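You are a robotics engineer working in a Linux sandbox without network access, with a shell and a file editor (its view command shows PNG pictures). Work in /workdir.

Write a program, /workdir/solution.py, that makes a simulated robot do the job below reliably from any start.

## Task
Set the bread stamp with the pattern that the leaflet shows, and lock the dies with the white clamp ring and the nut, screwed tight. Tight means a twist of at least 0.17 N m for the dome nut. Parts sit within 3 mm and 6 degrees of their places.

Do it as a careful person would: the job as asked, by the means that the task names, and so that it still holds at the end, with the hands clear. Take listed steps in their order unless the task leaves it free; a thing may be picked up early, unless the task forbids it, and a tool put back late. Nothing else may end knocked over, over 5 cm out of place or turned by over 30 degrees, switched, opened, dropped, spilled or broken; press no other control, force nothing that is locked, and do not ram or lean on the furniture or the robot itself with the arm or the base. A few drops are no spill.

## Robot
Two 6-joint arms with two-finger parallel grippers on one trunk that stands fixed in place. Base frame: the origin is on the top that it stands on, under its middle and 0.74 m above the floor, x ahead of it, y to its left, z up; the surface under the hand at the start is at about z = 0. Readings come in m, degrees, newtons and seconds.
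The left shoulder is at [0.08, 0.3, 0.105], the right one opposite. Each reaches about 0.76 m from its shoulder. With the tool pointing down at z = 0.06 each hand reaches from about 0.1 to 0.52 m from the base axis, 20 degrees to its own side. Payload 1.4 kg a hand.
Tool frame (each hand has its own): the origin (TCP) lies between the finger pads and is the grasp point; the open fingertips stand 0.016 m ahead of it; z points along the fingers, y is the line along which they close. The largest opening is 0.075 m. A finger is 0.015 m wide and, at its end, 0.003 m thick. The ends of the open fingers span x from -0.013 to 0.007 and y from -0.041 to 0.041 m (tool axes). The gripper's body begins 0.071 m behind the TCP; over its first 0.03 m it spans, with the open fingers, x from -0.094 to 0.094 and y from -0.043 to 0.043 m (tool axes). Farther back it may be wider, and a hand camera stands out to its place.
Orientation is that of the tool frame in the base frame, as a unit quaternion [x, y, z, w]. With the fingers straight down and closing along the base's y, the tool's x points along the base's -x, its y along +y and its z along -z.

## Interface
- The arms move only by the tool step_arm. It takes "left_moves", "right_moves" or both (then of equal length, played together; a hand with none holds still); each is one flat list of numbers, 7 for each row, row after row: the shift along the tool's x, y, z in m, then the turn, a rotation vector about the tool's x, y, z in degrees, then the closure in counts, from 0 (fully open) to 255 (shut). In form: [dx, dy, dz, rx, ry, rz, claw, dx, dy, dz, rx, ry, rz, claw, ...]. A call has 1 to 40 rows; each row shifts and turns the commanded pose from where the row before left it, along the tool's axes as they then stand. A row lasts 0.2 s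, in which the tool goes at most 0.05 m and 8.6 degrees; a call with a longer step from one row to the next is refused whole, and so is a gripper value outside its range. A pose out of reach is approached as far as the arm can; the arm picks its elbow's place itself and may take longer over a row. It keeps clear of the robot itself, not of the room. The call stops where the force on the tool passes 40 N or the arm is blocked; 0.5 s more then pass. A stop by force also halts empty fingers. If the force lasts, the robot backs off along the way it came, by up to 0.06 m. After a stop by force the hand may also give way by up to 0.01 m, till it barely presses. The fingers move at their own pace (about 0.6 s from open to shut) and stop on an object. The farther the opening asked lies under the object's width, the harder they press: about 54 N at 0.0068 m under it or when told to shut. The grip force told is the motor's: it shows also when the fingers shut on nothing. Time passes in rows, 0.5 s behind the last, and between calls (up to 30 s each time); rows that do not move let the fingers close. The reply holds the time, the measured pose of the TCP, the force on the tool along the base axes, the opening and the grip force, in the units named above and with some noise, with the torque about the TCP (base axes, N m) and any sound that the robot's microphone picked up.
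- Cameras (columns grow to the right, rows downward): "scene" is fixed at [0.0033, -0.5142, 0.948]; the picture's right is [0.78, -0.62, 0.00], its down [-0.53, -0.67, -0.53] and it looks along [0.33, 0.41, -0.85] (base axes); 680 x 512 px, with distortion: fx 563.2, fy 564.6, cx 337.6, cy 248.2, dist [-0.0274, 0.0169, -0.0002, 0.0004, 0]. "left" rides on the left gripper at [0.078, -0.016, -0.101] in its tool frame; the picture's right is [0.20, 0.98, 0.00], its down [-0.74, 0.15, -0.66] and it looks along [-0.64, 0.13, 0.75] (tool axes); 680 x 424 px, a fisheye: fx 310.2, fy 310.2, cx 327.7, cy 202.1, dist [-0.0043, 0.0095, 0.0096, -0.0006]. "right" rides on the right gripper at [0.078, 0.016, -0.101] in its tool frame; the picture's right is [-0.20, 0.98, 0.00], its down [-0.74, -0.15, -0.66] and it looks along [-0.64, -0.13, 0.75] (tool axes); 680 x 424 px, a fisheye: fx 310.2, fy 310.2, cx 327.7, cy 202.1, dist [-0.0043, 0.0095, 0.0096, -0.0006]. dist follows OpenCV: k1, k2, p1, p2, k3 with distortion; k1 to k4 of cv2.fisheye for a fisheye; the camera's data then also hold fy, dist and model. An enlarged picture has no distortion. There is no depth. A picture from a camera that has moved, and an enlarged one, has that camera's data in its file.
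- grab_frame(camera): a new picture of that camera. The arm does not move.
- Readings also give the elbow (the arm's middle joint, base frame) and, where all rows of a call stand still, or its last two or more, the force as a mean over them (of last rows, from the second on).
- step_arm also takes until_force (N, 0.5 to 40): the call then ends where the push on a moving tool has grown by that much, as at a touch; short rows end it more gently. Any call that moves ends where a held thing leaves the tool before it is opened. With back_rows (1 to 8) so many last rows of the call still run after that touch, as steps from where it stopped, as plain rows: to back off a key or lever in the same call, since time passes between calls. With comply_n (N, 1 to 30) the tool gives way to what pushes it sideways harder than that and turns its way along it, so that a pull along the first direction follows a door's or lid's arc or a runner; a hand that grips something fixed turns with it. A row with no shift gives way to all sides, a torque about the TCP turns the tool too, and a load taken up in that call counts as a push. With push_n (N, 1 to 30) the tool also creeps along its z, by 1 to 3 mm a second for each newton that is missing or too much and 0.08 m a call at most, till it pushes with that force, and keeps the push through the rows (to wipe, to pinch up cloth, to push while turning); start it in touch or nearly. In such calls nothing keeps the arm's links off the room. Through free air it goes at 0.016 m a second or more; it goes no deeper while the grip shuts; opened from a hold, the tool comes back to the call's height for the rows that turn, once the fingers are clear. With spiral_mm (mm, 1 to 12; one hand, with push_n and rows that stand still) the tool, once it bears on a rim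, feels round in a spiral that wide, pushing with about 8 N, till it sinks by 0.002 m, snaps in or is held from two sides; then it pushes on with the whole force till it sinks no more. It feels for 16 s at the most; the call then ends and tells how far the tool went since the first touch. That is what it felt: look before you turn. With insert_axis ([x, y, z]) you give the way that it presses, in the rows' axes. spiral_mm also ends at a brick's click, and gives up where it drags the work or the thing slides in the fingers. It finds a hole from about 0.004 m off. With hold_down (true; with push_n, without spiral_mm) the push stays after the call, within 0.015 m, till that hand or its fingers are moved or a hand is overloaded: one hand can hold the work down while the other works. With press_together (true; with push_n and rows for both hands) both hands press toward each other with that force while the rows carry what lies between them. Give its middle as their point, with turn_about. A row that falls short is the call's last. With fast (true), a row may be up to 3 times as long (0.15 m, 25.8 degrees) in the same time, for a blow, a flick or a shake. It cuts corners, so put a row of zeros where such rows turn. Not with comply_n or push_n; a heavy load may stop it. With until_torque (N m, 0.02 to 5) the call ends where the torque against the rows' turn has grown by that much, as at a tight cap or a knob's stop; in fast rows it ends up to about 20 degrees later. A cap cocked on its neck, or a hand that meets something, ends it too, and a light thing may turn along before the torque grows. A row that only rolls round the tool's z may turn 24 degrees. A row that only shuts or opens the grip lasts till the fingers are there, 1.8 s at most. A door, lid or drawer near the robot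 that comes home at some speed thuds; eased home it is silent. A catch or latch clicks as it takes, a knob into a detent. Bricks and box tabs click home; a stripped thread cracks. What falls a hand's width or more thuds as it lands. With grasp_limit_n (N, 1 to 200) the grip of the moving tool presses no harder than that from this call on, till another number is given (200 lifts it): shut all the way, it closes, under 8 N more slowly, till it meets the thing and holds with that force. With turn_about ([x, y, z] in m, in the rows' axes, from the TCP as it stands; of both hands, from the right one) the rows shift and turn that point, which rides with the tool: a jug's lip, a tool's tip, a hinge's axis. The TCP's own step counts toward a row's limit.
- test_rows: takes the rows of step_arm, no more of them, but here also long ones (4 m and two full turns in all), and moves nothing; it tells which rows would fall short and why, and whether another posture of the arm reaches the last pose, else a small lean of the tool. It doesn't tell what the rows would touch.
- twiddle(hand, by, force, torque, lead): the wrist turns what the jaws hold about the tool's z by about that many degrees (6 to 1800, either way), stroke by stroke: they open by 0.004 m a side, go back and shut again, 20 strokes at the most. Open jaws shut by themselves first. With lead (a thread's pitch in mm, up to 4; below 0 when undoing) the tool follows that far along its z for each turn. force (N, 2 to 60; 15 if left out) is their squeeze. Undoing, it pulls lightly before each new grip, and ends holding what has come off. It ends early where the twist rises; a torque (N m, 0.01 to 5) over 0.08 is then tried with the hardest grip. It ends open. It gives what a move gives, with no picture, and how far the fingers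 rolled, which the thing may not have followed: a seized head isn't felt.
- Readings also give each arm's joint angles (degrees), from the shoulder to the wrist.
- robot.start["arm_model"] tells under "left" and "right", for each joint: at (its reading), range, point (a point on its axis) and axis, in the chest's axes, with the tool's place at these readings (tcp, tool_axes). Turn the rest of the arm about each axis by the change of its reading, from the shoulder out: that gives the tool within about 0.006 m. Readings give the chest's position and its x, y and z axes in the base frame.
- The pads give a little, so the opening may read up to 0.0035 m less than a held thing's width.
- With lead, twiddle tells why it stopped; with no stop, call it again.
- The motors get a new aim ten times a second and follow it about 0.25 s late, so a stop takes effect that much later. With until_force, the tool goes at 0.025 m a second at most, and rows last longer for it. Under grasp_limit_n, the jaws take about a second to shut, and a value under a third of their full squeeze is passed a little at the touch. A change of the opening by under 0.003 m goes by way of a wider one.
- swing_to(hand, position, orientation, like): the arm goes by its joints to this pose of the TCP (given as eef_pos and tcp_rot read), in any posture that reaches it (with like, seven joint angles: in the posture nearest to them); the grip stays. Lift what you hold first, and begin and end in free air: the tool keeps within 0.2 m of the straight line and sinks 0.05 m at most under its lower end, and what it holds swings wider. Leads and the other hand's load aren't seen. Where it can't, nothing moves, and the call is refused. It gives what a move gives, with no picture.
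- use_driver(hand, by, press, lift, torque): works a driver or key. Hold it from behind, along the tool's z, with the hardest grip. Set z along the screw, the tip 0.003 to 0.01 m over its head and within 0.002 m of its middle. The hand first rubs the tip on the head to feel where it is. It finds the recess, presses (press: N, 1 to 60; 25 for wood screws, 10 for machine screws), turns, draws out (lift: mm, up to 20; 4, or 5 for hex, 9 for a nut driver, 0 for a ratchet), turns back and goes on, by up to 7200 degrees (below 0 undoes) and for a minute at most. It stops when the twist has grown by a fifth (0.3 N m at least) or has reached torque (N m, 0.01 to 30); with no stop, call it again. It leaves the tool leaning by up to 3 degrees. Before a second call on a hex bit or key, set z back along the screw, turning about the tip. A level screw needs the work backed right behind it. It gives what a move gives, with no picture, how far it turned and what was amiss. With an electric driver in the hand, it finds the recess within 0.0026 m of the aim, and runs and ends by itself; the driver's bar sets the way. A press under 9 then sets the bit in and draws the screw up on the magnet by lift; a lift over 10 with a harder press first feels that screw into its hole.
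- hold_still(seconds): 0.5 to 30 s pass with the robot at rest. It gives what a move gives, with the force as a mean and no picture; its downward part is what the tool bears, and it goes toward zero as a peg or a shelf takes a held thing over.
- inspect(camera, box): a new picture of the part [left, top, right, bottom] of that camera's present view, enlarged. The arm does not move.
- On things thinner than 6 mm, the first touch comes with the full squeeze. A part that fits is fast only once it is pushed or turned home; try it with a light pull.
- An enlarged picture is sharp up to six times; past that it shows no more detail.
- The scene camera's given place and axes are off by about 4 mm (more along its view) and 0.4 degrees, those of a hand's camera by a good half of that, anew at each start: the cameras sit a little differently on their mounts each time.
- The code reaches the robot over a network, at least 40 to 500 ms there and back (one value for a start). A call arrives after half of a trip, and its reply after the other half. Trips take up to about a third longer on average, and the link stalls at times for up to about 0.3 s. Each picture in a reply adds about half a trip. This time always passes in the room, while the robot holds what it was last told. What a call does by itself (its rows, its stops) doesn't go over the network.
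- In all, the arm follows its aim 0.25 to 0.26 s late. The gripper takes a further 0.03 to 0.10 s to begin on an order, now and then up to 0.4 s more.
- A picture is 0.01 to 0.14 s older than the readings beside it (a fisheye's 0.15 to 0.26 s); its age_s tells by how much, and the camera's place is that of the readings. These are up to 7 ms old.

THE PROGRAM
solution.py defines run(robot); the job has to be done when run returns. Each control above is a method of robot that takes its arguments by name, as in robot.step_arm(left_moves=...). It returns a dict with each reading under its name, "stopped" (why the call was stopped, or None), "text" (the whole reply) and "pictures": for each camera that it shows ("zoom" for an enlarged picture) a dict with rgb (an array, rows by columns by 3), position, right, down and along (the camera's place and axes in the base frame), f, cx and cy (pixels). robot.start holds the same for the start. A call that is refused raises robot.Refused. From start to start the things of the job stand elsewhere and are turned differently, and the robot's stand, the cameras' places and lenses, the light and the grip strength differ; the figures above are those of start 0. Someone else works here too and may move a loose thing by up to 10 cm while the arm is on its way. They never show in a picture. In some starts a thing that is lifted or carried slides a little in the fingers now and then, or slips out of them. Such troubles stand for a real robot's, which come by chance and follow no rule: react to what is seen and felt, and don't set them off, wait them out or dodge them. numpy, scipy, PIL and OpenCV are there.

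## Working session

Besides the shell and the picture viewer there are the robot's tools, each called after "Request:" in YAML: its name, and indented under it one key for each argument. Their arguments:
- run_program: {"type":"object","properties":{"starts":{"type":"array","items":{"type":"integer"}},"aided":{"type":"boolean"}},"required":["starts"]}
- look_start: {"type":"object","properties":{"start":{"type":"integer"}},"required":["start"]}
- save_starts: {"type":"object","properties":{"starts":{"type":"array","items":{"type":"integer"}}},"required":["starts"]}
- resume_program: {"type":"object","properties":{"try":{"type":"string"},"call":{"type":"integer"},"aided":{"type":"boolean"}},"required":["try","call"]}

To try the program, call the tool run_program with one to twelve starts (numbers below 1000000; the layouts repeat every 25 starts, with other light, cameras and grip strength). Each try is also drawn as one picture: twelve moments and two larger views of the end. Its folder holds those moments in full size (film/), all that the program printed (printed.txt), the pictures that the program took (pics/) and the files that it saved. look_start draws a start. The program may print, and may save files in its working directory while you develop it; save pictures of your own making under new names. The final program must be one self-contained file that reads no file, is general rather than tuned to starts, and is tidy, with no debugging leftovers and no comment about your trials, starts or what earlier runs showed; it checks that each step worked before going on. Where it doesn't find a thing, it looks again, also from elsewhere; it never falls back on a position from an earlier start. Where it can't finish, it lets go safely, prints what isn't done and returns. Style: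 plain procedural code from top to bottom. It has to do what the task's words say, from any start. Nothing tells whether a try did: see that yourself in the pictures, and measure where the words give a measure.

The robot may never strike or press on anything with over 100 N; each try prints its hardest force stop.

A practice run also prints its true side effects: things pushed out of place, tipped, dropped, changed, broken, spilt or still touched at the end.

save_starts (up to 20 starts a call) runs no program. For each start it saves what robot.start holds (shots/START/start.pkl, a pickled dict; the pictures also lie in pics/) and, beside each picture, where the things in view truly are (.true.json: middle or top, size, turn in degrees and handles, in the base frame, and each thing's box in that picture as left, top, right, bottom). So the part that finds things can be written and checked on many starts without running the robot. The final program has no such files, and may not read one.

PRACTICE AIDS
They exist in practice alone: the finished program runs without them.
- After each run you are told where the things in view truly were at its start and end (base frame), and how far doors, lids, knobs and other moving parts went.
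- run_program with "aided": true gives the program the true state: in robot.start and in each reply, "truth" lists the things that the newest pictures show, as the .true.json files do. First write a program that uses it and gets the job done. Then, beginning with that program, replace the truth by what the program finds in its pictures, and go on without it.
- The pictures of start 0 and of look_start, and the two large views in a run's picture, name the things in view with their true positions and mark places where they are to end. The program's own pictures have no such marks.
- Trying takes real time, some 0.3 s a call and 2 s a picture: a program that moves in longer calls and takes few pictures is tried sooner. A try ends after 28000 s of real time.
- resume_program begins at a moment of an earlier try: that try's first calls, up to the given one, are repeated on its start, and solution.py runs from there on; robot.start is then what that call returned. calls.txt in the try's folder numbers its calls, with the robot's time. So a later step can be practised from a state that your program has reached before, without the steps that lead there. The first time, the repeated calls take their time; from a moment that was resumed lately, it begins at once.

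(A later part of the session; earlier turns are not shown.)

```bash
cd /workdir && cat src/10_base.py src/50_motion.py src/55_look.py
```

```text
import cv2
import numpy as np
from scipy.optimize import least_squares
from scipy.spatial import ConvexHull
from scipy.spatial.distance import cdist
from scipy.spatial.transform import Rotation

MM = 0.001
UP = np.array([0, 0, 1.0])
inv = np.linalg.inv
norm = np.linalg.norm


# ---------------------------------------------------------------- poses (4 x 4 matrices, angles in degrees)

def pose(rotation=np.eye(3), position=(0, 0, 0)):
    T = np.eye(4)
    T[:3, :3], T[:3, 3] = rotation, position
    return T


def shift(x, y, z):
    return pose(position=(x, y, z))


def turn(x, y, z):
    return pose(cv2.Rodrigues(np.radians([float(x), float(y), float(z)]))[0])


def spin(axis, degrees):
    """Turns about x, y or z (axis 0, 1 or 2), one for each of the angles."""
    T = np.zeros(np.shape(degrees) + (4, 4)) + np.eye(4)
    i, j, a = (axis + 1) % 3, (axis + 2) % 3, np.radians(degrees)
    T[..., i, i], T[..., j, j], T[..., j, i], T[..., i, j] = np.cos(a), np.cos(a), np.sin(a), -np.sin(a)
    return T


def turn_of(T):
    return Rotation.from_matrix(T[..., :3, :3]).as_rotvec(degrees=True)


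def turn_onto(a, b):
    """The shortest turn that takes direction a to direction b."""
    axis = np.cross(a, b)
    return turn(*axis / (norm(axis) + 1e-12) * np.degrees(np.arctan2(norm(axis), np.dot(a, b))))


def apply(T, points):
    return np.asarray(points, float) @ T[:3, :3].T + T[:3, 3]


def unit(v):
    return v / (norm(v, axis=-1, keepdims=True) + 1e-12)


def wrap(angle, period=360):
    return (angle + period / 2) % period - period / 2


def bearing(v):
    return np.degrees(np.arctan2(v[1], v[0]))


def tilt_of(T):
    return np.degrees(np.arccos(np.clip(T[..., 2, 2], -1, 1)))


def ramp(x, zero, one):
    return np.clip((x - zero) / (one - zero), 0, 1)


# ---------------------------------------------------------------- moving

FULL_WIDTH = 0.0749
PARKED = np.array([0.0, -25, 105, 77, 0, 0])
JOINT_ZERO = np.array([0, 0, 0, 0, 90, 0])


def take_readings(job, reply):
    """Keep the arms' state. The joint angles come rounded; the tool's position tells their finer part."""
    for arm in job["arms"]:
        name = arm["name"]
        q = (np.delete(reply[name + "_joint angles"], 2) - JOINT_ZERO) * arm["mirror"]
        here, *moved = links(arm["foot"], q + np.eye(7, 6, -1) * 0.1)[3][:, :3, 3]
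        effect = (moved - here) / (0.1 * MM)
        q = q + effect @ np.linalg.solve(effect.T @ effect + 6 * np.eye(3), (reply[name + "_eef_pos"] - here) / MM)
        arm.update(q=q, width=reply[name + "_width"], force=np.array(reply[name + "_wrist_force"]),
                   moment=np.array(reply[name + "_moment"]))


def set_aim(job, arm, q):
    """Give the arm an aim close by in absolute terms, so that the rows that follow start from a known one."""
    T = links(arm["foot"], q)[3]
    try:
        reply = job["robot"].swing_to(hand=arm["name"], position=T[:3, 3].tolist(),
                                      orientation=Rotation.from_matrix(T[:3, :3]).as_quat().tolist(),
                                      like=np.insert(q * arm["mirror"] + JOINT_ZERO, 2, 0).tolist())
    except job["robot"].Refused:
        trace("set_aim refused")
        return
    take_readings(job, reply)
    arm["aim"] = q


def drive(job, arm, path, width=None, **options):
    """Send one row for each posture, with the fingers set to width if it is given. False if the arm was stopped."""
    if width is not None:
        arm["asked_width"] = width
    claw = round(255 * ramp(arm["asked_width"], FULL_WIDTH, 0))
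    path = [q for pair in zip([arm["aim"], *path], path) for q in paced(arm, pair, 0.045)]
    for first in range(0, len(path), 40):
        sent, rows = links(arm["foot"], arm["aim"])[3], []
        for T in links(arm["foot"], np.array(path[first:first + 40]))[3]:
            row = np.r_[(inv(sent) @ T)[:3, 3].round(4), turn_of(inv(sent) @ T).round(2)]
            sent, rows = sent @ shift(*row[:3]) @ turn(*row[3:]), rows + row.tolist() + [claw]
        reply = job["robot"].step_arm(**{arm["name"] + "_moves": rows}, **options)
        take_readings(job, reply)
        arm["aim"] = solve(arm["foot"], sent)
        trace_move(arm, reply, len(rows) // 7)
        if reply["stopped"] or "as far as the arm can" in reply["text"]:
            arm["aim"] = arm["q"]
            set_aim(job, arm, arm["q"].clip(LOWEST - RESERVE / 2, arm["highest"] + RESERVE / 2))
            return False
    return True


def paced(arm, stops, pace):
    """Postures through the stops, spaced so that the tool goes pace (m) and 8 degrees a row at the most."""
    fine = np.r_[[stops[0]], along(stops, 0.25)]
    poses = links(arm["foot"], fine)[3]
    steps = inv(poses[:-1]) @ poses[1:]
    lengths = np.maximum(norm(steps[:, :3, 3], axis=1) / pace, norm(turn_of(steps), axis=1) / 8)
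    rows = np.r_[0, np.cumsum(lengths + 1e-9)]
    marks = np.linspace(0, rows[-1], int(rows[-1]) + 2)[1:]
    return list(np.stack([np.interp(marks, rows, angles) for angles in fine.T], 1))


def eased(arm):
    """An aim that keeps the arm where it is: nearer the middle of the joints' play, so that they do not creep."""
    return arm["q"] + (arm["aim"] - arm["q"]) * [0.4, 0.4, 1, 0.3, 0.3, 0.3]


def glide(job, arm, goal, pace=0.01, **options):
    """A short move straight to the goal."""
    goal = np.where(goal == arm["q"], eased(arm), goal + FRICTION * np.clip((goal - arm["q"]) / 0.3, -1, 1))
    return drive(job, arm, paced(arm, [arm["aim"], goal], pace) + [goal], **options)


def travel(job, arm, goal):
    """Go round whatever is in the way. False if there is no way, or the arm did not get there."""
    way = find_way(job, arm, goal)
    if way is None or not drive(job, arm, paced(arm, [arm["aim"], *way[1:]], 0.035)):
        trace("travel failed", way is None)
        return False
    set_aim(job, arm, goal)
    return abs(arm["q"] - goal).max() < 4


def park(job, arm):
    return abs(arm["q"] - PARKED).max() < 4 or travel(job, arm, PARKED)


def make_room_for(job, arm):
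    for other in job["arms"]:
        if other is not arm:
            park(job, other)


def lift(job, arm, height):
    return glide(job, arm, raised(arm, arm["q"], height))


def set_fingers(job, arm, width, **options):
    return drive(job, arm, [arm["aim"]], width, **options)


def is_empty(arm):
    return arm["width"] < 4 * MM


def offset(T, goal):
    """How far the goal lies from T: x, y, z in mm and the turn about the vertical in degrees."""
    return np.r_[(goal - T)[:3, 3] / MM, turn_of(goal @ inv(T))[2]]


def settle(job, arm, point, goal, tolerance):
    """Nudge the joints against their friction till point (a pose in the tool's frame) stands at the goal."""
    for attempt in range(8):
        here = tool_at(arm, arm["q"]) @ point
        off = offset(here, goal)
        trace("  settle", off)
        if max(norm(off[:2]), abs(off[2]) / 2, abs(off[3]) / 2) < tolerance / MM * (1 + attempt / 8):
            return True
        willing = np.array([0, 1, tool_at(arm, arm["q"])[2, 2] > -0.8, 1, 1, 1])
        nudged = tool_at(arm, arm["q"] + np.diag(0.1 * willing)) @ point
        effect = np.array([offset(here, T) / 0.1 for T in nudged]).T
        change = np.linalg.solve(effect.T @ effect + 0.2 * np.eye(6), effect.T @ off)
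        way = np.sign(change) * (abs(change) * norm(effect * [[1], [1], [0.5], [0.5]], axis=0) > 0.5 * tolerance / MM)
        lead = np.clip(way * (arm["aim"] - arm["q"]), 0.7 * FRICTION, 1.5 * FRICTION) + 0.85 * abs(change).clip(0, 2.5)
        aim = np.where(way, arm["q"] + way * lead, eased(arm))
        if not drive(job, arm, [aim.clip(LOWEST - RESERVE, arm["highest"] + RESERVE)]):
            break
    return False


# ---------------------------------------------------------------- looking

PERIOD = {"clamp ring": 22.5, "nut": 18}  # degrees after which a round part looks the same
FOUND = 0.5  # the share of a shape's edges that a picture has to show
HEAD_TRUST = [0.8, 0.8, 1, 1.5, 1.5, 1]  # the weights of a sighting of the head, per mm and per degree
MIDDLE = np.array([0, 0, 8 * MM])


def grey_of(picture):
    """The camera's colour cast, from the picture's greyer pixels."""
    rgb = picture["rgb"].reshape(-1, 3)[::7] + 1.0
    tints = (rgb / rgb.mean(1, keepdims=True))[rgb.max(1) < 245]
    evenness = tints.min(1) / tints.max(1)
    return np.median(tints[evenness >= min(0.72, np.percentile(evenness, 70))], 0)


def around(centre, radius):
    return centre + radius * np.r_[np.eye(3), -np.eye(3)]


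def eye_of(camera):
    return camera["pose"] if camera["name"] == "scene" else tool_at(camera, camera["q"]) @ camera["mount"]


def look(job, camera, points=None):
    """A whole picture, or an enlarged one of the points as far as they lie in view. An arm stands for its camera."""
    name, lens, box = camera["name"], camera["lens"], np.zeros((2, 2))
    if points is not None:
        pixels = project(lens, apply(inv(eye_of(camera)), points))
        box = np.array([pixels.min(0) - 6, pixels.max(0) + 6]).clip(0, np.array(lens["rgb"].shape[1::-1]) - 1)
    if (box[1] - box[0]).min() > 16:
        picture = job["robot"].inspect(camera=name, box=box.astype(int).ravel().tolist())["pictures"]["zoom"]
    else:
        picture = job["robot"].grab_frame(camera=name)["pictures"][name]
    view = make_view(picture, camera["grey"])
    if name != "scene":
        camera["told_mounts"].append(inv(links(camera["foot"], camera["q"])[3]) @ view["pose"])
        camera["q"] = solve(camera["foot"], view["pose"] @ inv(np.mean(camera["told_mounts"][1:], 0)))
    return dict(view, pose=eye_of(camera))


def fingers_in_view(camera):
    return [] if camera["name"] == "scene" else [(finger_shape(camera["width"]), inv(camera["mount"]), 1.2 * MM)]


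def shape_of(part):
    return sunk(SHAPES[part["kind"]]) if part["state"] == "set" and part["kind"] not in PERIOD else SHAPES[part["kind"]]


def blockers_near(job, camera, place, ignore=None):
    """What may hide a part at that place: the fingers, the head and the parts next to it."""
    things = [(SHAPES["head"], job["head"])]
    things += [(SHAPES[part["kind"]], part["pose"]) for part in job["parts"]
               if part is not ignore and part["state"] != "held" and norm(part["pose"][:3, 3] - place) < 0.08]
    return fingers_in_view(camera) + [(shape, inv(eye_of(camera)) @ T, 0.0) for shape, T in things]


def near_and_far(T, ratio, count):
    """Poses on the same line of sight as T (camera frame), nearer and farther by up to that ratio."""
    return [pose(T[:3, :3], T[:3, 3] * stretch) for stretch in np.geomspace(1 / ratio, ratio, count)]


def best_fit(view, shape, guesses, blockers, good=0.85, **options):
    best = guesses[0], 0.0
    for guess in guesses:
        best = max(best, fit(view, shape, guess, blockers, **options), key=lambda result: result[1])
        if best[1] > good:
            break
    return best


def find_fingers(job, arm):
    """Measure how the camera sits on the hand, by the outline of the open fingers. Returns the share found, too."""
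    view = look(job, arm, apply(tool_at(arm, arm["q"]), around([0, 0, -0.005], 0.05)))
    T, share = fit(view, finger_shape(arm["width"]), inv(arm["told_mounts"][-1]), (), (3 * MM, 0.2))
    trace_fit("fingers", view, finger_shape(arm["width"]), T, (), share, (arm["told_mounts"][-1] @ T)[:3, 3] / MM)
    return inv(T), share


def note_sighting(arm, seen, place, weight):
    """Use a thing's pose in the camera's frame to learn the arm's error."""
    others = [old for old in arm["sightings"]
              if abs(old[0] - arm["q"]).max() > 4 or norm((old[2] - place)[:3, 3]) > 0.02]
    arm["sightings"] = others + [(arm["q"], seen, place, weight)]
    calibrate(arm)


def see_head(job, arm, learn=True):
    """The head's pose as this hand sees it, or None."""
    view = look(job, arm, apply(job["head"], level(circle(60, 12), 5)))
    blockers, guess = fingers_in_view(arm), inv(view["pose"]) @ job["head"]
    if arm["held"] is not None:
        blockers.append((SHAPES[arm["held"]["kind"]], inv(arm["mount"]) @ arm["grip"], 1 * MM))
    on_head = [(shape_of(part), inv(job["head"]) @ part["pose"]) for part in job["parts"] if part["state"] == "set"]
    whole, shape = sum((placed(*thing) for thing in on_head), SHAPES["head"]), SHAPES["head"]
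    T, share = fit(view, whole, guess, blockers, (0.005, 1.5))
    if share < 0.7:
        slid = align(view, shape, [guess], blockers, 0.015)[0]
        T, share = best_fit(view, whole, [T] + [slid @ spin(2, a) for a in (0, -6, 6)], blockers)
    blockers += [(other, T @ place, 0.5 * MM) for other, place in on_head]
    T, share = fit(view, shape, T, blockers, (0.003, 0.5), (5, 3))
    trace_fit("head", view, shape, T, blockers, share, offset(job["head"], view["pose"] @ T), tilt_of(view["pose"] @ T))
    if share < FOUND:
        return None
    if learn:
        note_sighting(arm, T, job["head"], HEAD_TRUST)
    return eye_of(arm) @ T


def resting_poses(kind):
    """The ways in which the part can lie on a level surface, upright first."""
    if kind in PERIOD:
        ways = [(0, tilt) for tilt in ((0, 180, 90, 42) if kind == "nut" else (0, 90))]
    else:
        ways = [(0, 0), (0, 180), (180, 140)] + [(side, tilt) for side in (0, 120, -120) for tilt in (90, 116)]
    turns = [spin(1, tilt) @ spin(2, -side) @ shift(*-MIDDLE) for side, tilt in ways]
    return [on_table(kind, T) for T in turns]


def on_table(kind, T):
    return shift(0, 0, -lowest(kind, T)) @ T


def lowest(kind, T):
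    return apply(T, hull_of(kind))[:, 2].min()


def grounded(eye, kind, T):
    """The pose T, slid along the line of sight till the part rests on the table."""
    ray = apply(T, MIDDLE) - eye[:3, 3]
    return shift(*ray * -lowest(kind, T) / ray[2]) @ T


def over_tray(job, T):
    return abs(apply(inv(job["head"]) @ T, MIDDLE)[:2]).max() < 0.07


def hull_of(kind):
    points = corners(SHAPES[kind])
    if kind == "nut":
        points = np.r_[points, level(circle(7, 12), 0), level(circle(9.4, 12), 18), level(circle(4, 12), 20)]
    return points[ConvexHull(points).vertices]


def recognise(job, view, kind, place, blockers, reach, known=()):
    """The pose (camera frame) and share of a part that rests near the place, however it lies there."""
    shape, back, ways = SHAPES[kind], inv(view["pose"]), resting_poses(kind)
    headings = np.arange(0, PERIOD[kind], PERIOD[kind] / 3) if kind in PERIOD else np.arange(0, 360, 12)
    guesses = align(view, shape, back @ shift(*place) @ spin(2, headings) @ ways[0], blockers, reach)
    fits = [best_fit(view, shape, [back @ T for T in known] + guesses[:5], blockers)]
    if kind in job["fallen"] and (fits[0][1] < 0.85 or kind == "nut"):
        for way in ways:
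            guesses = align(view, shape, back @ shift(*place) @ spin(2, np.arange(0, 360, 15)) @ way, blockers, reach)
            fits.append(best_fit(view, shape, guesses[:3], blockers, spread=(0.01, 8)))
    T, share = max(fits, key=lambda found: (found[1] - 0.25) * len(edge_points(view, shape, found[0], blockers, 6)[0]))
    if known and kind in PERIOD:
        turned = bearing((inv(back @ known[0]) @ T)[:, 0])
        T = T @ spin(2, wrap(turned, PERIOD[kind]) - turned)
    return T, share


def see_part(job, arm, part, reach):
    """Measure a part that lies within reach (m) of where it was last seen. False if it is not there."""
    kind, middle = part["kind"], apply(part["pose"], MIDDLE)
    view = look(job, arm, around(middle, abs(hull_of(kind)).max() + reach))
    blockers = blockers_near(job, arm, middle, part)
    T, share = recognise(job, view, kind, (*middle[:2], lowest(kind, part["pose"])), blockers, reach, [part["pose"]])
    seen = view["pose"] @ T
    trace_fit(kind, view, SHAPES[kind], T, blockers, share, offset(part["pose"], seen), tilt_of(seen), lowest(kind, seen) / MM)
    if share < FOUND:
        return False
    trust = 0.4 if kind == "nut" else 1
    if abs(lowest(kind, seen)) < 4.5 * MM and not over_tray(job, seen):
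        if tilt_of(seen) < 6:
            note_sighting(arm, T, shift(*seen[:2, 3], 0) @ spin(2, bearing(seen[:, 0])), [0, 0, trust, trust, trust, 0])
        else:
            note_sighting(arm, T, on_table(kind, seen), [0, 0, 0.4, 0, 0, 0])
    part["pose"] = eye_of(arm) @ T
    if tilt_of(seen) > 20 and lowest(kind, part["pose"]) < 0:
        part["pose"] = grounded(eye_of(arm), kind, part["pose"])
    return True


def see_held(job, arm):
    """Measure how the part sits between the fingers; if it is not as it was, with a wider view. False if not seen."""
    if is_empty(arm):
        return False
    kind, shape = arm["held"]["kind"], SHAPES[arm["held"]["kind"]]
    middle, size = apply(held_pose(arm), MIDDLE), abs(hull_of(kind)).max()
    view, blockers, back = look(job, arm, around(middle, size + 0.008)), fingers_in_view(arm), inv(arm["mount"])
    guesses = list(back @ arm["grip"] @ spin(2, np.array([0, -1, 1]) * PERIOD.get(kind, 24) / 3))
    T, share = fit(view, shape, guesses[0], blockers, (0.002, 1.5), (8, 5, 3))
    slipped = [back @ PADS @ spin(1, pitch) @ inv(PADS) @ arm["grip"] @ spin(2, heading)
               for pitch in (0, -12, 12, -25, 25, -40, 40) for heading in (0, -7, 7, -15, 15, -25, 25, -40, 40)]
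    for enough, reach, spread in ((0.78, 0, (0.003, 3)), (0.72, 0.01, (0.005, 6)), (0.56, 0.025, (0.008, 12))):
        if share > enough:
            break
        if reach > 0.01:
            view = look(job, arm, around(middle, size + reach))
        if reach:
            guesses = [T] + align(view, shape, slipped, blockers, reach)[:8]
        other, other_share = best_fit(view, shape, guesses, blockers, good=0.8, spread=spread)
        if other_share > share + 0.1 * ramp(norm(turn_of(other @ inv(T))), 5, 20):
            T, share = other, other_share
    trace_fit("held " + kind, view, shape, T, blockers, share, (arm["mount"] @ T - arm["grip"])[:3, 3] / MM, turn_of(arm["mount"] @ T @ inv(arm["grip"])))
    if share < FOUND:
        return False
    before, now = apply(back @ arm["grip"], MIDDLE), apply(T, MIDDLE)
    farther, slid = norm(now) - norm(before), norm(np.cross(before, unit(now))) > 0.85 * MM
    if slid or share - 0.03 * farther / MM > arm["grip_share"]:
        arm.update(grip=arm["mount"] @ T, grip_share=share)
    else:  # glare and shade eat into an outline, so the clearest picture so far tells the distance
        arm["grip"] = arm["mount"] @ shift(*-farther * unit(now)) @ T
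    return True


def see_on_head(job, arm, part):
    """The head's pose and the part's pose in the head's frame, as this hand sees them; None for what is not seen."""
    head = see_head(job, arm)
    if head is None:
        return None, None
    kind, expected = part["kind"], head @ inv(job["head"]) @ part["pose"]
    view = look(job, arm, around(apply(expected, MIDDLE), abs(hull_of(kind)).max() + 0.008))
    blockers = blockers_near(job, arm, expected[:3, 3], part)
    guesses = inv(view["pose"]) @ expected @ spin(2, np.array([0, -1, 1]) * PERIOD.get(kind, 9) / 3)
    T, share = best_fit(view, shape_of(part), guesses, blockers, spread=(0.002, 2))
    seen = inv(head) @ view["pose"] @ T
    trace_fit("set " + kind, view, shape_of(part), T, blockers, share, offset(inv(head) @ expected, seen), tilt_of(seen))
    return head, seen if share > FOUND else None


def go_and_face(job, arm, target, distance, facing=UP, avoid=()):
    """Bring the hand's camera to a clear view of the target, from about that distance and side.

    avoid lists postures that were tried before. False if the arm finds no such place.
    """
    make_room_for(job, arm)
    random, count = np.random.default_rng(len(avoid)), 2500
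    lean, sway, roll, stretch = random.uniform([-30, -45, -90, 1], [100, 45, 90, 2], (count, 4)).T
    ray = unit(np.array([0.02, 0, 0.016]) - arm["mount"][:3, 3])
    tools = spin(2, bearing(target - arm["foot"])) @ spin(1, -lean) @ spin(0, sway) @ spin(2, roll) @ spin(1, 180)
    sight = tools[:, :3, :3] @ ray
    tools[:, :3, 3] = target - sight * (distance * stretch)[:, None] - tools[:, :3, :3] @ arm["mount"][:3, 3]
    q = joints_for(arm, tools)
    cost = 4 * (sight @ facing) + 2 * stretch + abs(q - arm["q"]).sum(1) / 300
    cost += sum(3 * ramp(abs(q - old).max(1), 70, 0) for old in avoid)
    best = [i for i in np.argsort(cost) if joint_room(arm, q[i]) > 2][:400]
    if not best:
        return False
    if arm["asked_width"] < FULL_WIDTH:
        set_fingers(job, arm, FULL_WIDTH)
    clear = np.array(best)[clearance(job, arm, q[best], FULL_WIDTH) > (0.025 if arm["sightings"] else 0.049)]
    return any(travel(job, arm, q[i]) for i in clear[:3])
```

```bash
cd /workdir && cat src/40_arm.py src/70_plan.py
```

```text
# ---------------------------------------------------------------- the arms' geometry

LOWEST = np.array([-120, -60, 27, -86.3, -75, -113])
HIGHEST = np.array([120, 115, 168, 86.3, 75, 113])
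TRUE_BEND = 84.5  # the wrist's bend is also kept under this angle when the error of its reading is added
RESERVE = 1.4  # degrees between these limits and the joints' ends
FRICTION = np.array([0.09, 0.3, 0.08, 0.45, 0.42, 0.52])  # degrees by which each joint stays behind its aim
FLANGE = spin(1, 180) @ shift(0.044, 0, 0.1663)
SHOULDER = np.eye(6)[1]


def links(foot, q):
    """Poses of the upper arm, the forearm, the wrist and the tool, for one or many sets of joint angles."""
    q = np.moveaxis(q, -1, 0)
    upper = shift(*foot) @ spin(2, q[0]) @ shift(0.02, 0, 0) @ spin(1, q[1])
    fore = upper @ shift(0, 0, 0.264) @ spin(1, q[2])
    wrist = fore @ shift(-0.06, 0, 0.245) @ spin(1, q[3] - 180) @ shift(0, 0, -0.074)
    return upper, fore, wrist, wrist @ spin(0, -q[4]) @ spin(2, -q[5]) @ FLANGE


def solve(foot, T):
    """Joint angles for one or many tool poses. Out of reach, the elbow comes out straight, beyond its limit."""
    upper, fore, kink = 0.264, np.hypot(0.245, 0.06), np.arctan2(0.06, 0.245)
    wrist = T @ inv(FLANGE)
    x, y, z = np.moveaxis(wrist[..., :3, 3] - foot, -1, 0)
    swing = np.arctan2(y, x)
    R = np.moveaxis(spin(2, -np.degrees(swing)) @ wrist, (-2, -1), (0, 1))
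    pitch = np.arctan2(R[0, 2], R[2, 2])
    out, up = np.hypot(x, y) - 0.02 + 0.074 * np.sin(pitch), z + 0.074 * np.cos(pitch)
    bend = np.arccos(np.clip((out ** 2 + up ** 2 - upper ** 2 - fore ** 2) / (2 * upper * fore), -1, 1))
    lean = np.arctan2(out, up) - np.arctan2(fore * np.sin(bend), upper + fore * np.cos(bend))
    return np.degrees(np.stack([swing, lean, bend + kink, pitch + np.pi - lean - bend - kink,
                                np.arcsin(np.clip(R[1, 2], -1, 1)), -np.arctan2(R[1, 0], R[1, 1])], -1))


def tool_at(arm, q):
    """Where the tool truly is at these readings, as far as the arm's error is known."""
    return links(arm["foot"] + arm["error"][6:] * MM, q + arm["error"][:6])[3]


def joints_for(arm, T):
    return solve(arm["foot"] + arm["error"][6:] * MM, T) - arm["error"][:6]


def joint_room(arm, q):
    return np.minimum(q - LOWEST, arm["highest"] - q).min(-1)


def posture(arm, T):
    """Like joints_for, but where a joint would pass its limit, the tool leans a little instead."""
    q = joints_for(arm, T)
    for _ in range(5):
        leaning = tool_at(arm, q.clip(LOWEST, arm["highest"]))
        leaning[..., :3, 3] = T[..., :3, 3]
        q = joints_for(arm, leaning)
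    return q.clip(LOWEST, arm["highest"])


def raised(arm, q, height):
    """The posture with the tool that much higher, by the shoulder alone: the other joints' friction stays out."""
    lever = norm(tool_at(arm, q)[..., :2, 3] - arm["foot"][:2], axis=-1, keepdims=True) - 0.02
    return q - SHOULDER * np.degrees(height / lever)


def error_at_home(arm):
    return (tool_at(arm, arm["home"]) - links(arm["foot"], arm["home"])[3])[:3, 3]


def calibrate(arm):
    """Fit the joints' zeros and the foot's place to all sightings of things that stand level at a known height."""
    q, seen, place, weight = (np.array(column) for column in zip(*arm["sightings"]))
    usual = np.array([0.7, 0.7, 0.7, 3, 2, 2, 30, 30, 12])

    def misfit(error):
        trial = dict(arm, error=error)
        T = tool_at(trial, q) @ arm["mount"] @ seen
        off = np.c_[(T - place)[:, :3, 3] / MM, turn_of(T @ inv(place))]
        return np.r_[(off * weight).ravel(), error_at_home(trial) / MM / [20, 20, 8], error / usual]

    best = least_squares(misfit, arm["error"], loss="soft_l1", f_scale=2, x_scale=usual, max_nfev=20)
    arm.update(error=best.x, misfit=best.cost)


# ---------------------------------------------------------------- keeping clear

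LINK_BALLS = 13  # so many of an arm's balls come before those of its hand


def balls(start, end, radius, count):
    """A chain of balls, given in mm: rows of x, y, z and radius."""
    return np.c_[np.linspace(start, end, count), np.full(count, radius)] * MM


def finger_balls(width):
    half, chains = width / 2 / MM, []
    for side in (1, -1):
        for tip, middle, root in ((4.5, 2, 0), (-4.5, -25, -68)):
            chains.append(balls((tip, side * (half + 1.5), 14.5), (middle, side * (half + 4), -10), 1.5, 5))
            chains[-1][:, 3] = np.linspace(1.5, 5, 5) * MM
            chains.append(balls((middle, side * (half + 4), -10), (root, side * (half + 19), -62), 0, 4)[1:])
            chains[-1][:, 3] = np.linspace(10, 22, 3) * MM
    return np.concatenate(chains)


def arm_balls(arm, q, width, load=()):
    """Balls that enclose the arm, for each of the postures: centres and radii."""
    camera = apply(arm["mount"], [0, 0, -0.015]) / MM
    hand = [balls((-70, y, -85), (-8, y, -85), 25, 3) for y in (-28, 28)]
    hand += [balls((-44, 0, -115), (-44, 0, -190), 38, 3), balls((0, 0, -125), camera, 15, 5)]
    chains = [balls((0, 0, 60), (0, 0, 264), 48, 5), balls((-55, 0, 20), (-60, 0, 245), 42, 6),
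              balls((70, 0, 0), (70, 0, 25), 44, 2), np.concatenate([*hand, finger_balls(width), *load])]
    frames = links(arm["foot"] + arm["error"][6:] * MM, np.atleast_2d(q) + arm["error"][:6])
    centres = [chain[:, :3] @ T[:, :3, :3].transpose(0, 2, 1) + T[:, None, :3, 3] for T, chain in zip(frames, chains)]
    return np.concatenate(centres, 1), np.concatenate(chains)[:, 3]


def corners(shape):
    return np.concatenate([body[end] for part in shape for body in part["solids"] for end in ("low", "high")])


def surroundings(job, ignore=None):
    """Shapes and poses of all that stands on the table."""
    found = [(MAST, np.eye(4))]
    if job["head"] is not None:
        found += [(SHAPES["head"][1:], job["head"]), (STAND, job["head"])]
    if job["leaflet"] is not None:
        found.append((LEAFLET_AND_WALL, job["leaflet"]))
    return found + [(SHAPES[part["kind"]], part["pose"]) for part in job["parts"]
                    if part is not ignore and part["state"] != "held"]


def gap_to(things, centres, radii, enough=0.05):
    """For each set of balls, the least gap to any of the things."""
    gaps = np.full(centres.shape[:2], enough)
    radii = np.broadcast_to(radii, gaps.shape)
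    for shape, T in things:
        local = apply(inv(T), centres)
        for body in (body for part in shape for body in part["solids"]):
            ends = np.r_[body["low"], body["high"]]
            rough = norm(local - local.clip(ends.min(0), ends.max(0)), axis=2)
            near = rough - radii < enough
            fine = (local[near] @ body["planes"][:, :3].T + body["planes"][:, 3]).max(1)
            fine = np.where(rough[near] > 0, np.maximum(fine, rough[near]), fine)
            gaps[near] = np.minimum(gaps[near], fine - radii[near])
    return gaps.min(1)


def clearance(job, arm, q, width, ignore=None, load=()):
    """For each posture, the least gap between the arm and the table, the things on it and the other arm."""
    centres, radii = arm_balls(arm, q, width, load)
    gap = np.minimum(gap_to(surroundings(job, ignore), centres, radii), (centres[..., 2] - radii).min(1))
    hand, size = centres[:, LINK_BALLS:], radii[LINK_BALLS:]
    for other in job["arms"]:
        column = hand - other["foot"]
        column[..., 2] = column[..., 2].clip(0)
        gap = np.minimum(gap, (norm(column, axis=2) - size).min(1) - 0.08)
        if other is not arm:
            theirs, their_radii = arm_balls(other, other["q"], other["width"])
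            big, their_big = radii > 0.02, their_radii > 0.004
            apart = cdist(centres[:, big].reshape(-1, 3), theirs[0, their_big]) - their_radii[their_big]
            gap = np.minimum(gap, (apart.min(1).reshape(len(centres), -1) - radii[big]).min(1) - 0.03)
    return gap


def along(stops, step):
    """Postures on straight lines through the stops, without the first; no joint changes by more than step."""
    legs = [np.linspace(a, b, 2 + int(abs(b - a).max() / step))[1:] for a, b in zip(stops, stops[1:])]
    return np.concatenate(legs)


def find_way(job, arm, goal):
    """Stops of a short way to the goal that keeps clear of everything, or None."""
    start, load, random = arm["q"], [], np.random.default_rng(0)
    if arm["held"] is not None:
        points = apply(arm["grip"], hull_of(arm["held"]["kind"]))
        load = [np.c_[points, np.zeros(len(points))]]
    at_start, at_goal = clearance(job, arm, [start, goal], arm["width"], load=load) - 2 * MM
    ways = [[start, raised(arm, start, a), raised(arm, goal, b), goal]
            for a in (0, 0.03, 0.07, 0.12) for b in (0, 0.03, 0.07, 0.12)]
    for _ in range(300):
        first, last = raised(arm, start, random.uniform(0, 0.1)), raised(arm, goal, random.uniform(0, 0.1))
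        aside = random.normal(size=6) * [12, 15, 20, 20, 15, 20] - 15 * SHOULDER
        ways.append([start, first + aside * random.uniform() ** 3, (first + last) / 2 + aside,
                     last + aside * random.uniform() ** 3, goal])
    least_room = min(0, joint_room(arm, start), joint_room(arm, goal))
    ways = [way for way in ways if joint_room(arm, np.array(way)).min() >= least_room]
    ways.sort(key=lambda way: norm(np.diff(way, axis=0) * [1, 1, 1, 0.6, 0.5, 0.3], axis=1).sum())
    for margin in (0.025, 0.012):
        for way in ways:
            path = along(way, 2.5)
            gone = np.cumsum(norm(np.diff(tool_at(arm, np.r_[[start], path])[:, :3, 3], axis=0), axis=1))
            needed = np.minimum(at_start + 0.25 * gone, at_goal + 0.25 * (gone[-1] - gone)).clip(None, margin)
            if all((clearance(job, arm, path[::every], arm["width"], load=load) >= needed[::every]).all()
                   for every in (5, 1)):
                return way
    return None


MAST = [piece("grey", [prism(circle(50, 12), 0, 70), prism(circle(30, 12), 70, 1000)])]
MAST_BALLS = np.r_[balls((0, 0, 10), (0, 0, 40), 60, 2), balls((0, 0, 75), (-160, 0, 549), 25, 50),
                   balls((-160, 0, 549), (-160, 0, 690), 25, 15), balls((-121, -40, 679), (-121, 40, 679), 42, 5)]
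TRAY_WALL = [piece("grey", [prism(rectangle(4, 66) + [62, 0], -74.5, -56)])]
STAND = sum((placed(TRAY_WALL, spin(2, side)) for side in (0, 90, 180, 270)),
            [piece("grey", [prism(rectangle(22, 22), -74.5, -9), prism(circle(56, 24), -9, 7.5)])])
LEAFLET_AND_WALL = [piece("grey", [solid(level(rectangle(220, 105), 0), level(rectangle(220, 28) + [0, 77], 272)),
                                   prism(rectangle(2000, 50) + [0, 150], 0, 1000)])]


# ---------------------------------------------------------------- choosing a hand and a grasp

PADS = shift(0, 0, 11 * MM)  # where the pads grip, in the tool's frame
GRIPS = {  # height of the fingertips (mm), outline between the pads (mm), bearings of the tool
    "leaf die": (10.6, LEAF_OUTLINE, np.arange(0, 360, 15)),
    "sun die": (10.6, circle(10.42, 8), np.arange(22.5, 360, 45)),
    "ring die": (10.6, circle(9.63, 32), np.arange(0, 360, 22.5)),
    "clamp ring": (3.5, circle(20, 16), np.arange(11.25, 360, 22.5)),
    "nut": (5.5, circle(12, 20), np.arange(9, 360, 18))}
WEDGE_PINCHES = [  # middle (mm), bearing of the tool, width (mm)
    (-4.4, 0, 90, 38), (-5, 3.5, 105, 40), (-5, -3.5, 75, 40), (-6.2, 7.6, 120, 42), (-6.2, -7.6, 60, 42),
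    (-1.2, -5.9, 30, 40), (-1.2, 5.9, 150, 40)]


def grasp_from_above(tip, bearings, lean, sway=0):
    """Tool poses on a part's z axis, with the fingers' lowest corner at tip (mm).

    The tool leans about the line of closing, and that line slopes by sway.
    """
    height = tip + 5 * np.cos(np.radians(lean)) + 6 * abs(np.sin(np.radians(lean))) + 0.22 * abs(sway)
    return shift(0, 0, height * MM) @ spin(2, bearings) @ spin(0, sway) @ spin(1, 180 + lean) @ inv(PADS)


def grasps_for(kind):
    """The grasps with which the part can be set: tool poses in its frame, and its width between the pads."""
    tip, outline, bearings = GRIPS[kind]
    widths = np.ptp(spin(2, bearings)[:, :2, 1] @ outline.T, axis=1).round()
    styles = [(tip, lean, 0) for lean in range(-45, 46, 5)]
    styles += [(8.5 if kind == "nut" else tip, lean, sway)
               for lean in (-45, -50, -54, -58) for sway in range(-20, 21, 10)]
    poses = [grasp_from_above(tip, bearings, lean, sway) for tip, lean, sway in styles]
    return np.concatenate(poses), np.tile(widths * MM, len(styles))


def makeshift_grasps(kind):
    """Grasps from all sides for a part that has fallen over, and by the very fingertips for one that lies far off.

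    Returns the tool's poses, the widths between the pads, and the costs of a poor hold.
    """
    tip, outline, bearings = GRIPS[kind]
    widths = np.ptp(spin(2, bearings)[:, :2, 1] @ outline.T, axis=1).round()
    if kind in PERIOD:
        found, pinches = [], [((0, 0, hull_of(kind)[:, 2].max() / 2 / MM), bearings, widths)]
    else:
        found = [(grasp_from_above(tip, bearings, lean), widths) for lean in range(-90, 46, 5)]
        pinches = [((x, y, 4.2), [turned, turned + 180], [width] * 2) for x, y, turned, width in WEDGE_PINCHES]
    found += [(shift(*np.array(centre) * MM) @ spin(2, bearings) @ spin(1, lean) @ inv(PADS), widths)
              for centre, bearings, widths in pinches for lean in range(0, 360, 4)]
    square, widths = (np.concatenate(column) for column in zip(*found))
    sets = [(square @ PADS @ spin(0, sway) @ inv(PADS) @ shift(0, 0, -short * MM), widths * MM, cost)
            for sway, short, cost in ((0, 0, 0), (0, 2.5, 15), (-12, 2.5, 25), (12, 2.5, 25))]
    usual, widths = grasps_for(kind)
    flat = tilt_of(usual) < 136
    for short, cost in ((3, 20), (5.5, 40)):
        drawn_back = usual[flat]
        drawn_back[:, :2, 3] -= short * MM * unit(drawn_back[:, :2, 2])
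        sets.append((drawn_back, widths[flat], cost))
    grasps, widths, costs = zip(*sets)
    return np.concatenate(grasps), np.concatenate(widths), np.repeat(costs, [len(some) for some in grasps])


def awkwardness(job, arm, tools, q):
    """Costs of leaning, of joints near their ends, of a poor view, and of poses like those that have failed."""
    lean, slant = 180 - tilt_of(tools), 180 - tilt_of(tools @ arm["mount"])
    cost = (lean / 25) ** 2 + 7 * abs(tools[:, 2, 1]) + 3 * ramp(slant, 50, 85) ** 2
    cost += 1.5 * ramp(joint_room(arm, q), 5, 0) ** 2 + 3 * ramp(q[:, 2], 62, 27) ** 2 + (q[:, 5] / 150) ** 2
    sight = np.linspace((tools @ PADS)[:, :3, 3], (tools @ arm["mount"])[:, :3, 3] + [0, 0, 0.02], 8, axis=1)
    cost += 4 * ramp(gap_to([(STAND, job["head"])], sight[:, 2:], 0.0), 0.025, 0.005)
    for T in arm["failed"]:
        alike = (tools[:, :3, :3] * T[:3, :3]).sum((1, 2))
        cost += 2 * ramp(norm((tools - T)[:, :3, 3], axis=1), 0.04, 0.02) * ramp(alike, 2, 3)
    return cost


def grasp_costs(job, arm, part, tools, widths, least_gap=0.0):
    """How awkward each tool pose is for the arm; infinite where it is out of reach or touches something."""
    q, costs = joints_for(arm, tools), np.full(len(tools), np.inf)
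    usable = joint_room(arm, q) > -1e-3
    for width in np.unique(widths):
        these = usable & (widths == width)
        if these.any():
            usable[these] = clearance(job, arm, q[these], width, ignore=part) > least_gap
    if usable.any():
        costs[usable] = awkwardness(job, arm, tools[usable], q[usable])
    return costs


def lenient_costs(job, arm, part, tools, width):
    """Like grasp_costs, but a pose counts as reached if the tool gets within a few degrees of it."""
    reached = tool_at(arm, posture(arm, tools))
    miss = norm(turn_of(reached @ inv(tools)), axis=1) / 4 + norm((reached - tools)[:, :3, 3], axis=1) / (3 * MM)
    return np.where(miss < 1, 2 * miss + grasp_costs(job, arm, part, reached, width, -2 * MM), np.inf)


def free_spots(job, part):
    """Places on the table with room all round, the handiest first: some for both arms, one near each."""
    grid = np.array([[x, y, 0.01] for x in np.arange(0.12, 0.53, 0.02) for y in np.arange(-0.44, 0.45, 0.02)])
    table = ConvexHull(job["table"] + [job["head"][:2, 3], job["leaflet"][:2, 3]]).equations
    grid = grid[(grid[:, :2] @ table[:, :2].T + table[:, 2]).max(1) < 0]
    room = gap_to(surroundings(job, part), grid[:, None], 0.0, enough=0.09)
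    ranges = np.array([norm((grid - arm["foot"])[:, :2], axis=1) for arm in job["arms"]])
    leaflet = gap_to([(LEAFLET_AND_WALL, job["leaflet"]), (MAST, np.eye(4))], grid[:, None], 0.0, enough=0.13)
    merit, strain, spots = np.where(room > 0.04, 2 * room + leaflet, -np.inf), abs(ranges - 0.3), []
    for cost in (strain.max(0), strain.max(0), strain.max(0), *strain):
        best = np.argmax(merit - cost)
        if np.isfinite(merit[best]):
            spots.append(grid[best, :2])
            merit[norm(grid - grid[best], axis=1) < 0.07] = -np.inf
    return spots


def table_poses(job, part):
    return [T for spot in free_spots(job, part) for T in shift(*spot, 0) @ spin(2, np.arange(0, 360, 30))]


def with_other_parked(job, arm):
    return dict(job, arms=[other if other is arm else dict(other, q=PARKED) for other in job["arms"]])


def costs_for_both(job, part, tools, widths, least_gap=0.0):
    """The left arm's costs for these tool poses, followed by the right arm's."""
    return np.concatenate([grasp_costs(with_other_parked(job, arm), arm, part, tools, widths, least_gap)
                           for arm in job["arms"]])


def plan_transfer(job, part, seats):
    """The first move of the cheapest chain that takes the part to one of the seats, if need be by way of the table.

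    Returns its cost in all, the arm, the grasp with its width, whether it is direct, and else the stop on the table.
    """
    grasps, widths = grasps_for(part["kind"])
    poor_hold = np.tile(0.75 * ramp(widths - widths.min(), 0, 3 * MM), 2)

    def costs_at(poses, opening):
        return np.array([costs_for_both(job, part, T @ grasps, widths + opening) + poor_hold for T in poses])

    taking, seating = costs_at([part["pose"]], 10 * MM)[0], 2 * costs_at(job["head"] @ seats, 5 * MM).min(0)
    if np.isinf(taking.min()) or tilt_of(part["pose"]) > 60:
        return plan_righting(job, part)
    stops, onward = [None], seating[None]
    if (taking + seating).min() > 4:
        stops += table_poses(job, part)
        at_stops = costs_at(stops[1:], 10 * MM)
        for _ in range(4):
            onward = np.r_[[seating], at_stops + 4 + (at_stops + onward.min(0)).min(1, keepdims=True)]
    stop, hand, grasp = np.unravel_index(np.argmin(taking + onward), (len(stops), 2, len(grasps)))
    return dict(cost=(taking + onward).min(), part=part, arm=job["arms"][hand], grasp=grasps[grasp],
                width=widths[grasp], direct=stop == 0, stop=stops[stop])


def plan_righting(job, part):
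    """A move that takes a fallen part so that it can be set down as nearly upright as may be."""
    grasps, widths, poor_hold = makeshift_grasps(part["kind"])
    tilt_left = 180 - tilt_of(grasps) - np.where(grasps[:, 2, 0] < 0, 52, 41)
    costs = np.tile(poor_hold + tilt_left.clip(30) / 2, 2)
    for short, least_gap in ((0, -1.2 * MM), (0.025, 0)):
        tools = part["pose"] @ grasps @ shift(0, 0, -short)
        costs += costs_for_both(job, part, tools, widths + 10 * MM, least_gap) / 2
    hand, grasp = divmod(np.argmin(costs), len(grasps))
    return dict(cost=costs.min() + 20, part=part, arm=job["arms"][hand], grasp=grasps[grasp], width=widths[grasp],
                direct=False, stop=None)


def plan_landing(job, arm, wanted):
    """Where to set the held part on the table: as wanted, or else as nearly upright as the hand allows. Or None."""
    part, tool = arm["held"], inv(arm["grip"])
    level_poses = np.array([wanted] * (wanted is not None) + table_poses(job, part))
    axis = unit(np.cross(UP, tool[:3, 2]))
    for tilt in range(0, 180, 2):
        poses, steeper = (level_poses @ on_table(part["kind"], turn(*angle * axis)) for angle in (tilt, tilt - 3))
        costs = lenient_costs(job, arm, part, steeper @ tool, arm["width"] + 12 * MM)
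        costs[0] -= 100 * (wanted is not None)
        if np.isfinite(costs.min()):
            return poses[np.argmin(costs)]
    return None


def plan_stroke(job, nut):
    """The arm and the tool poses (nut's frame) for the longest clockwise stroke round the stud, or None."""
    bearings, best, choice = np.arange(360, 0, -STROKE_STEP), 0, None
    for arm in job["arms"]:
        for lean in range(-35, 36, 5):
            tools = grasp_from_above(GRIPS["nut"][0], bearings, lean)
            costs = sum(grasp_costs(with_other_parked(job, arm), arm, nut, job["head"] @ shift(0, 0, z) @ tools,
                                    NUT_OPENING) for z in (NUT_STARTED, NUT_HOME))
            for first in range(len(tools)):
                length = np.argmin(np.r_[np.isfinite(np.roll(costs, -first))[:25], False])
                merit = (length - 2) / (1 + (lean / 30) ** 2) - np.roll(costs, -first)[:length].sum() / 50
                if merit > best:
                    best, choice = merit, (arm, np.roll(tools, -first, 0)[:length])
    return choice


CLAMP_HOME, NUT_STARTED, NUT_HOME = 8.53 * MM, 24.7 * MM, 18.5 * MM  # heights in the head's frame
NUT_OPENING = 34 * MM
STROKE_STEP = 7.5


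def seats_for(kind, pocket):
    """Where the part is let go, in the head's frame; a round one may be turned any way."""
    if pocket is not None:
        return spin(2, [60 * pocket]) @ shift(MOTIF_RADIUS, 0, 0)
    return shift(0, 0, NUT_STARTED if kind == "nut" else 16.5 * MM) @ spin(2, np.arange(0, 360, 15))
```

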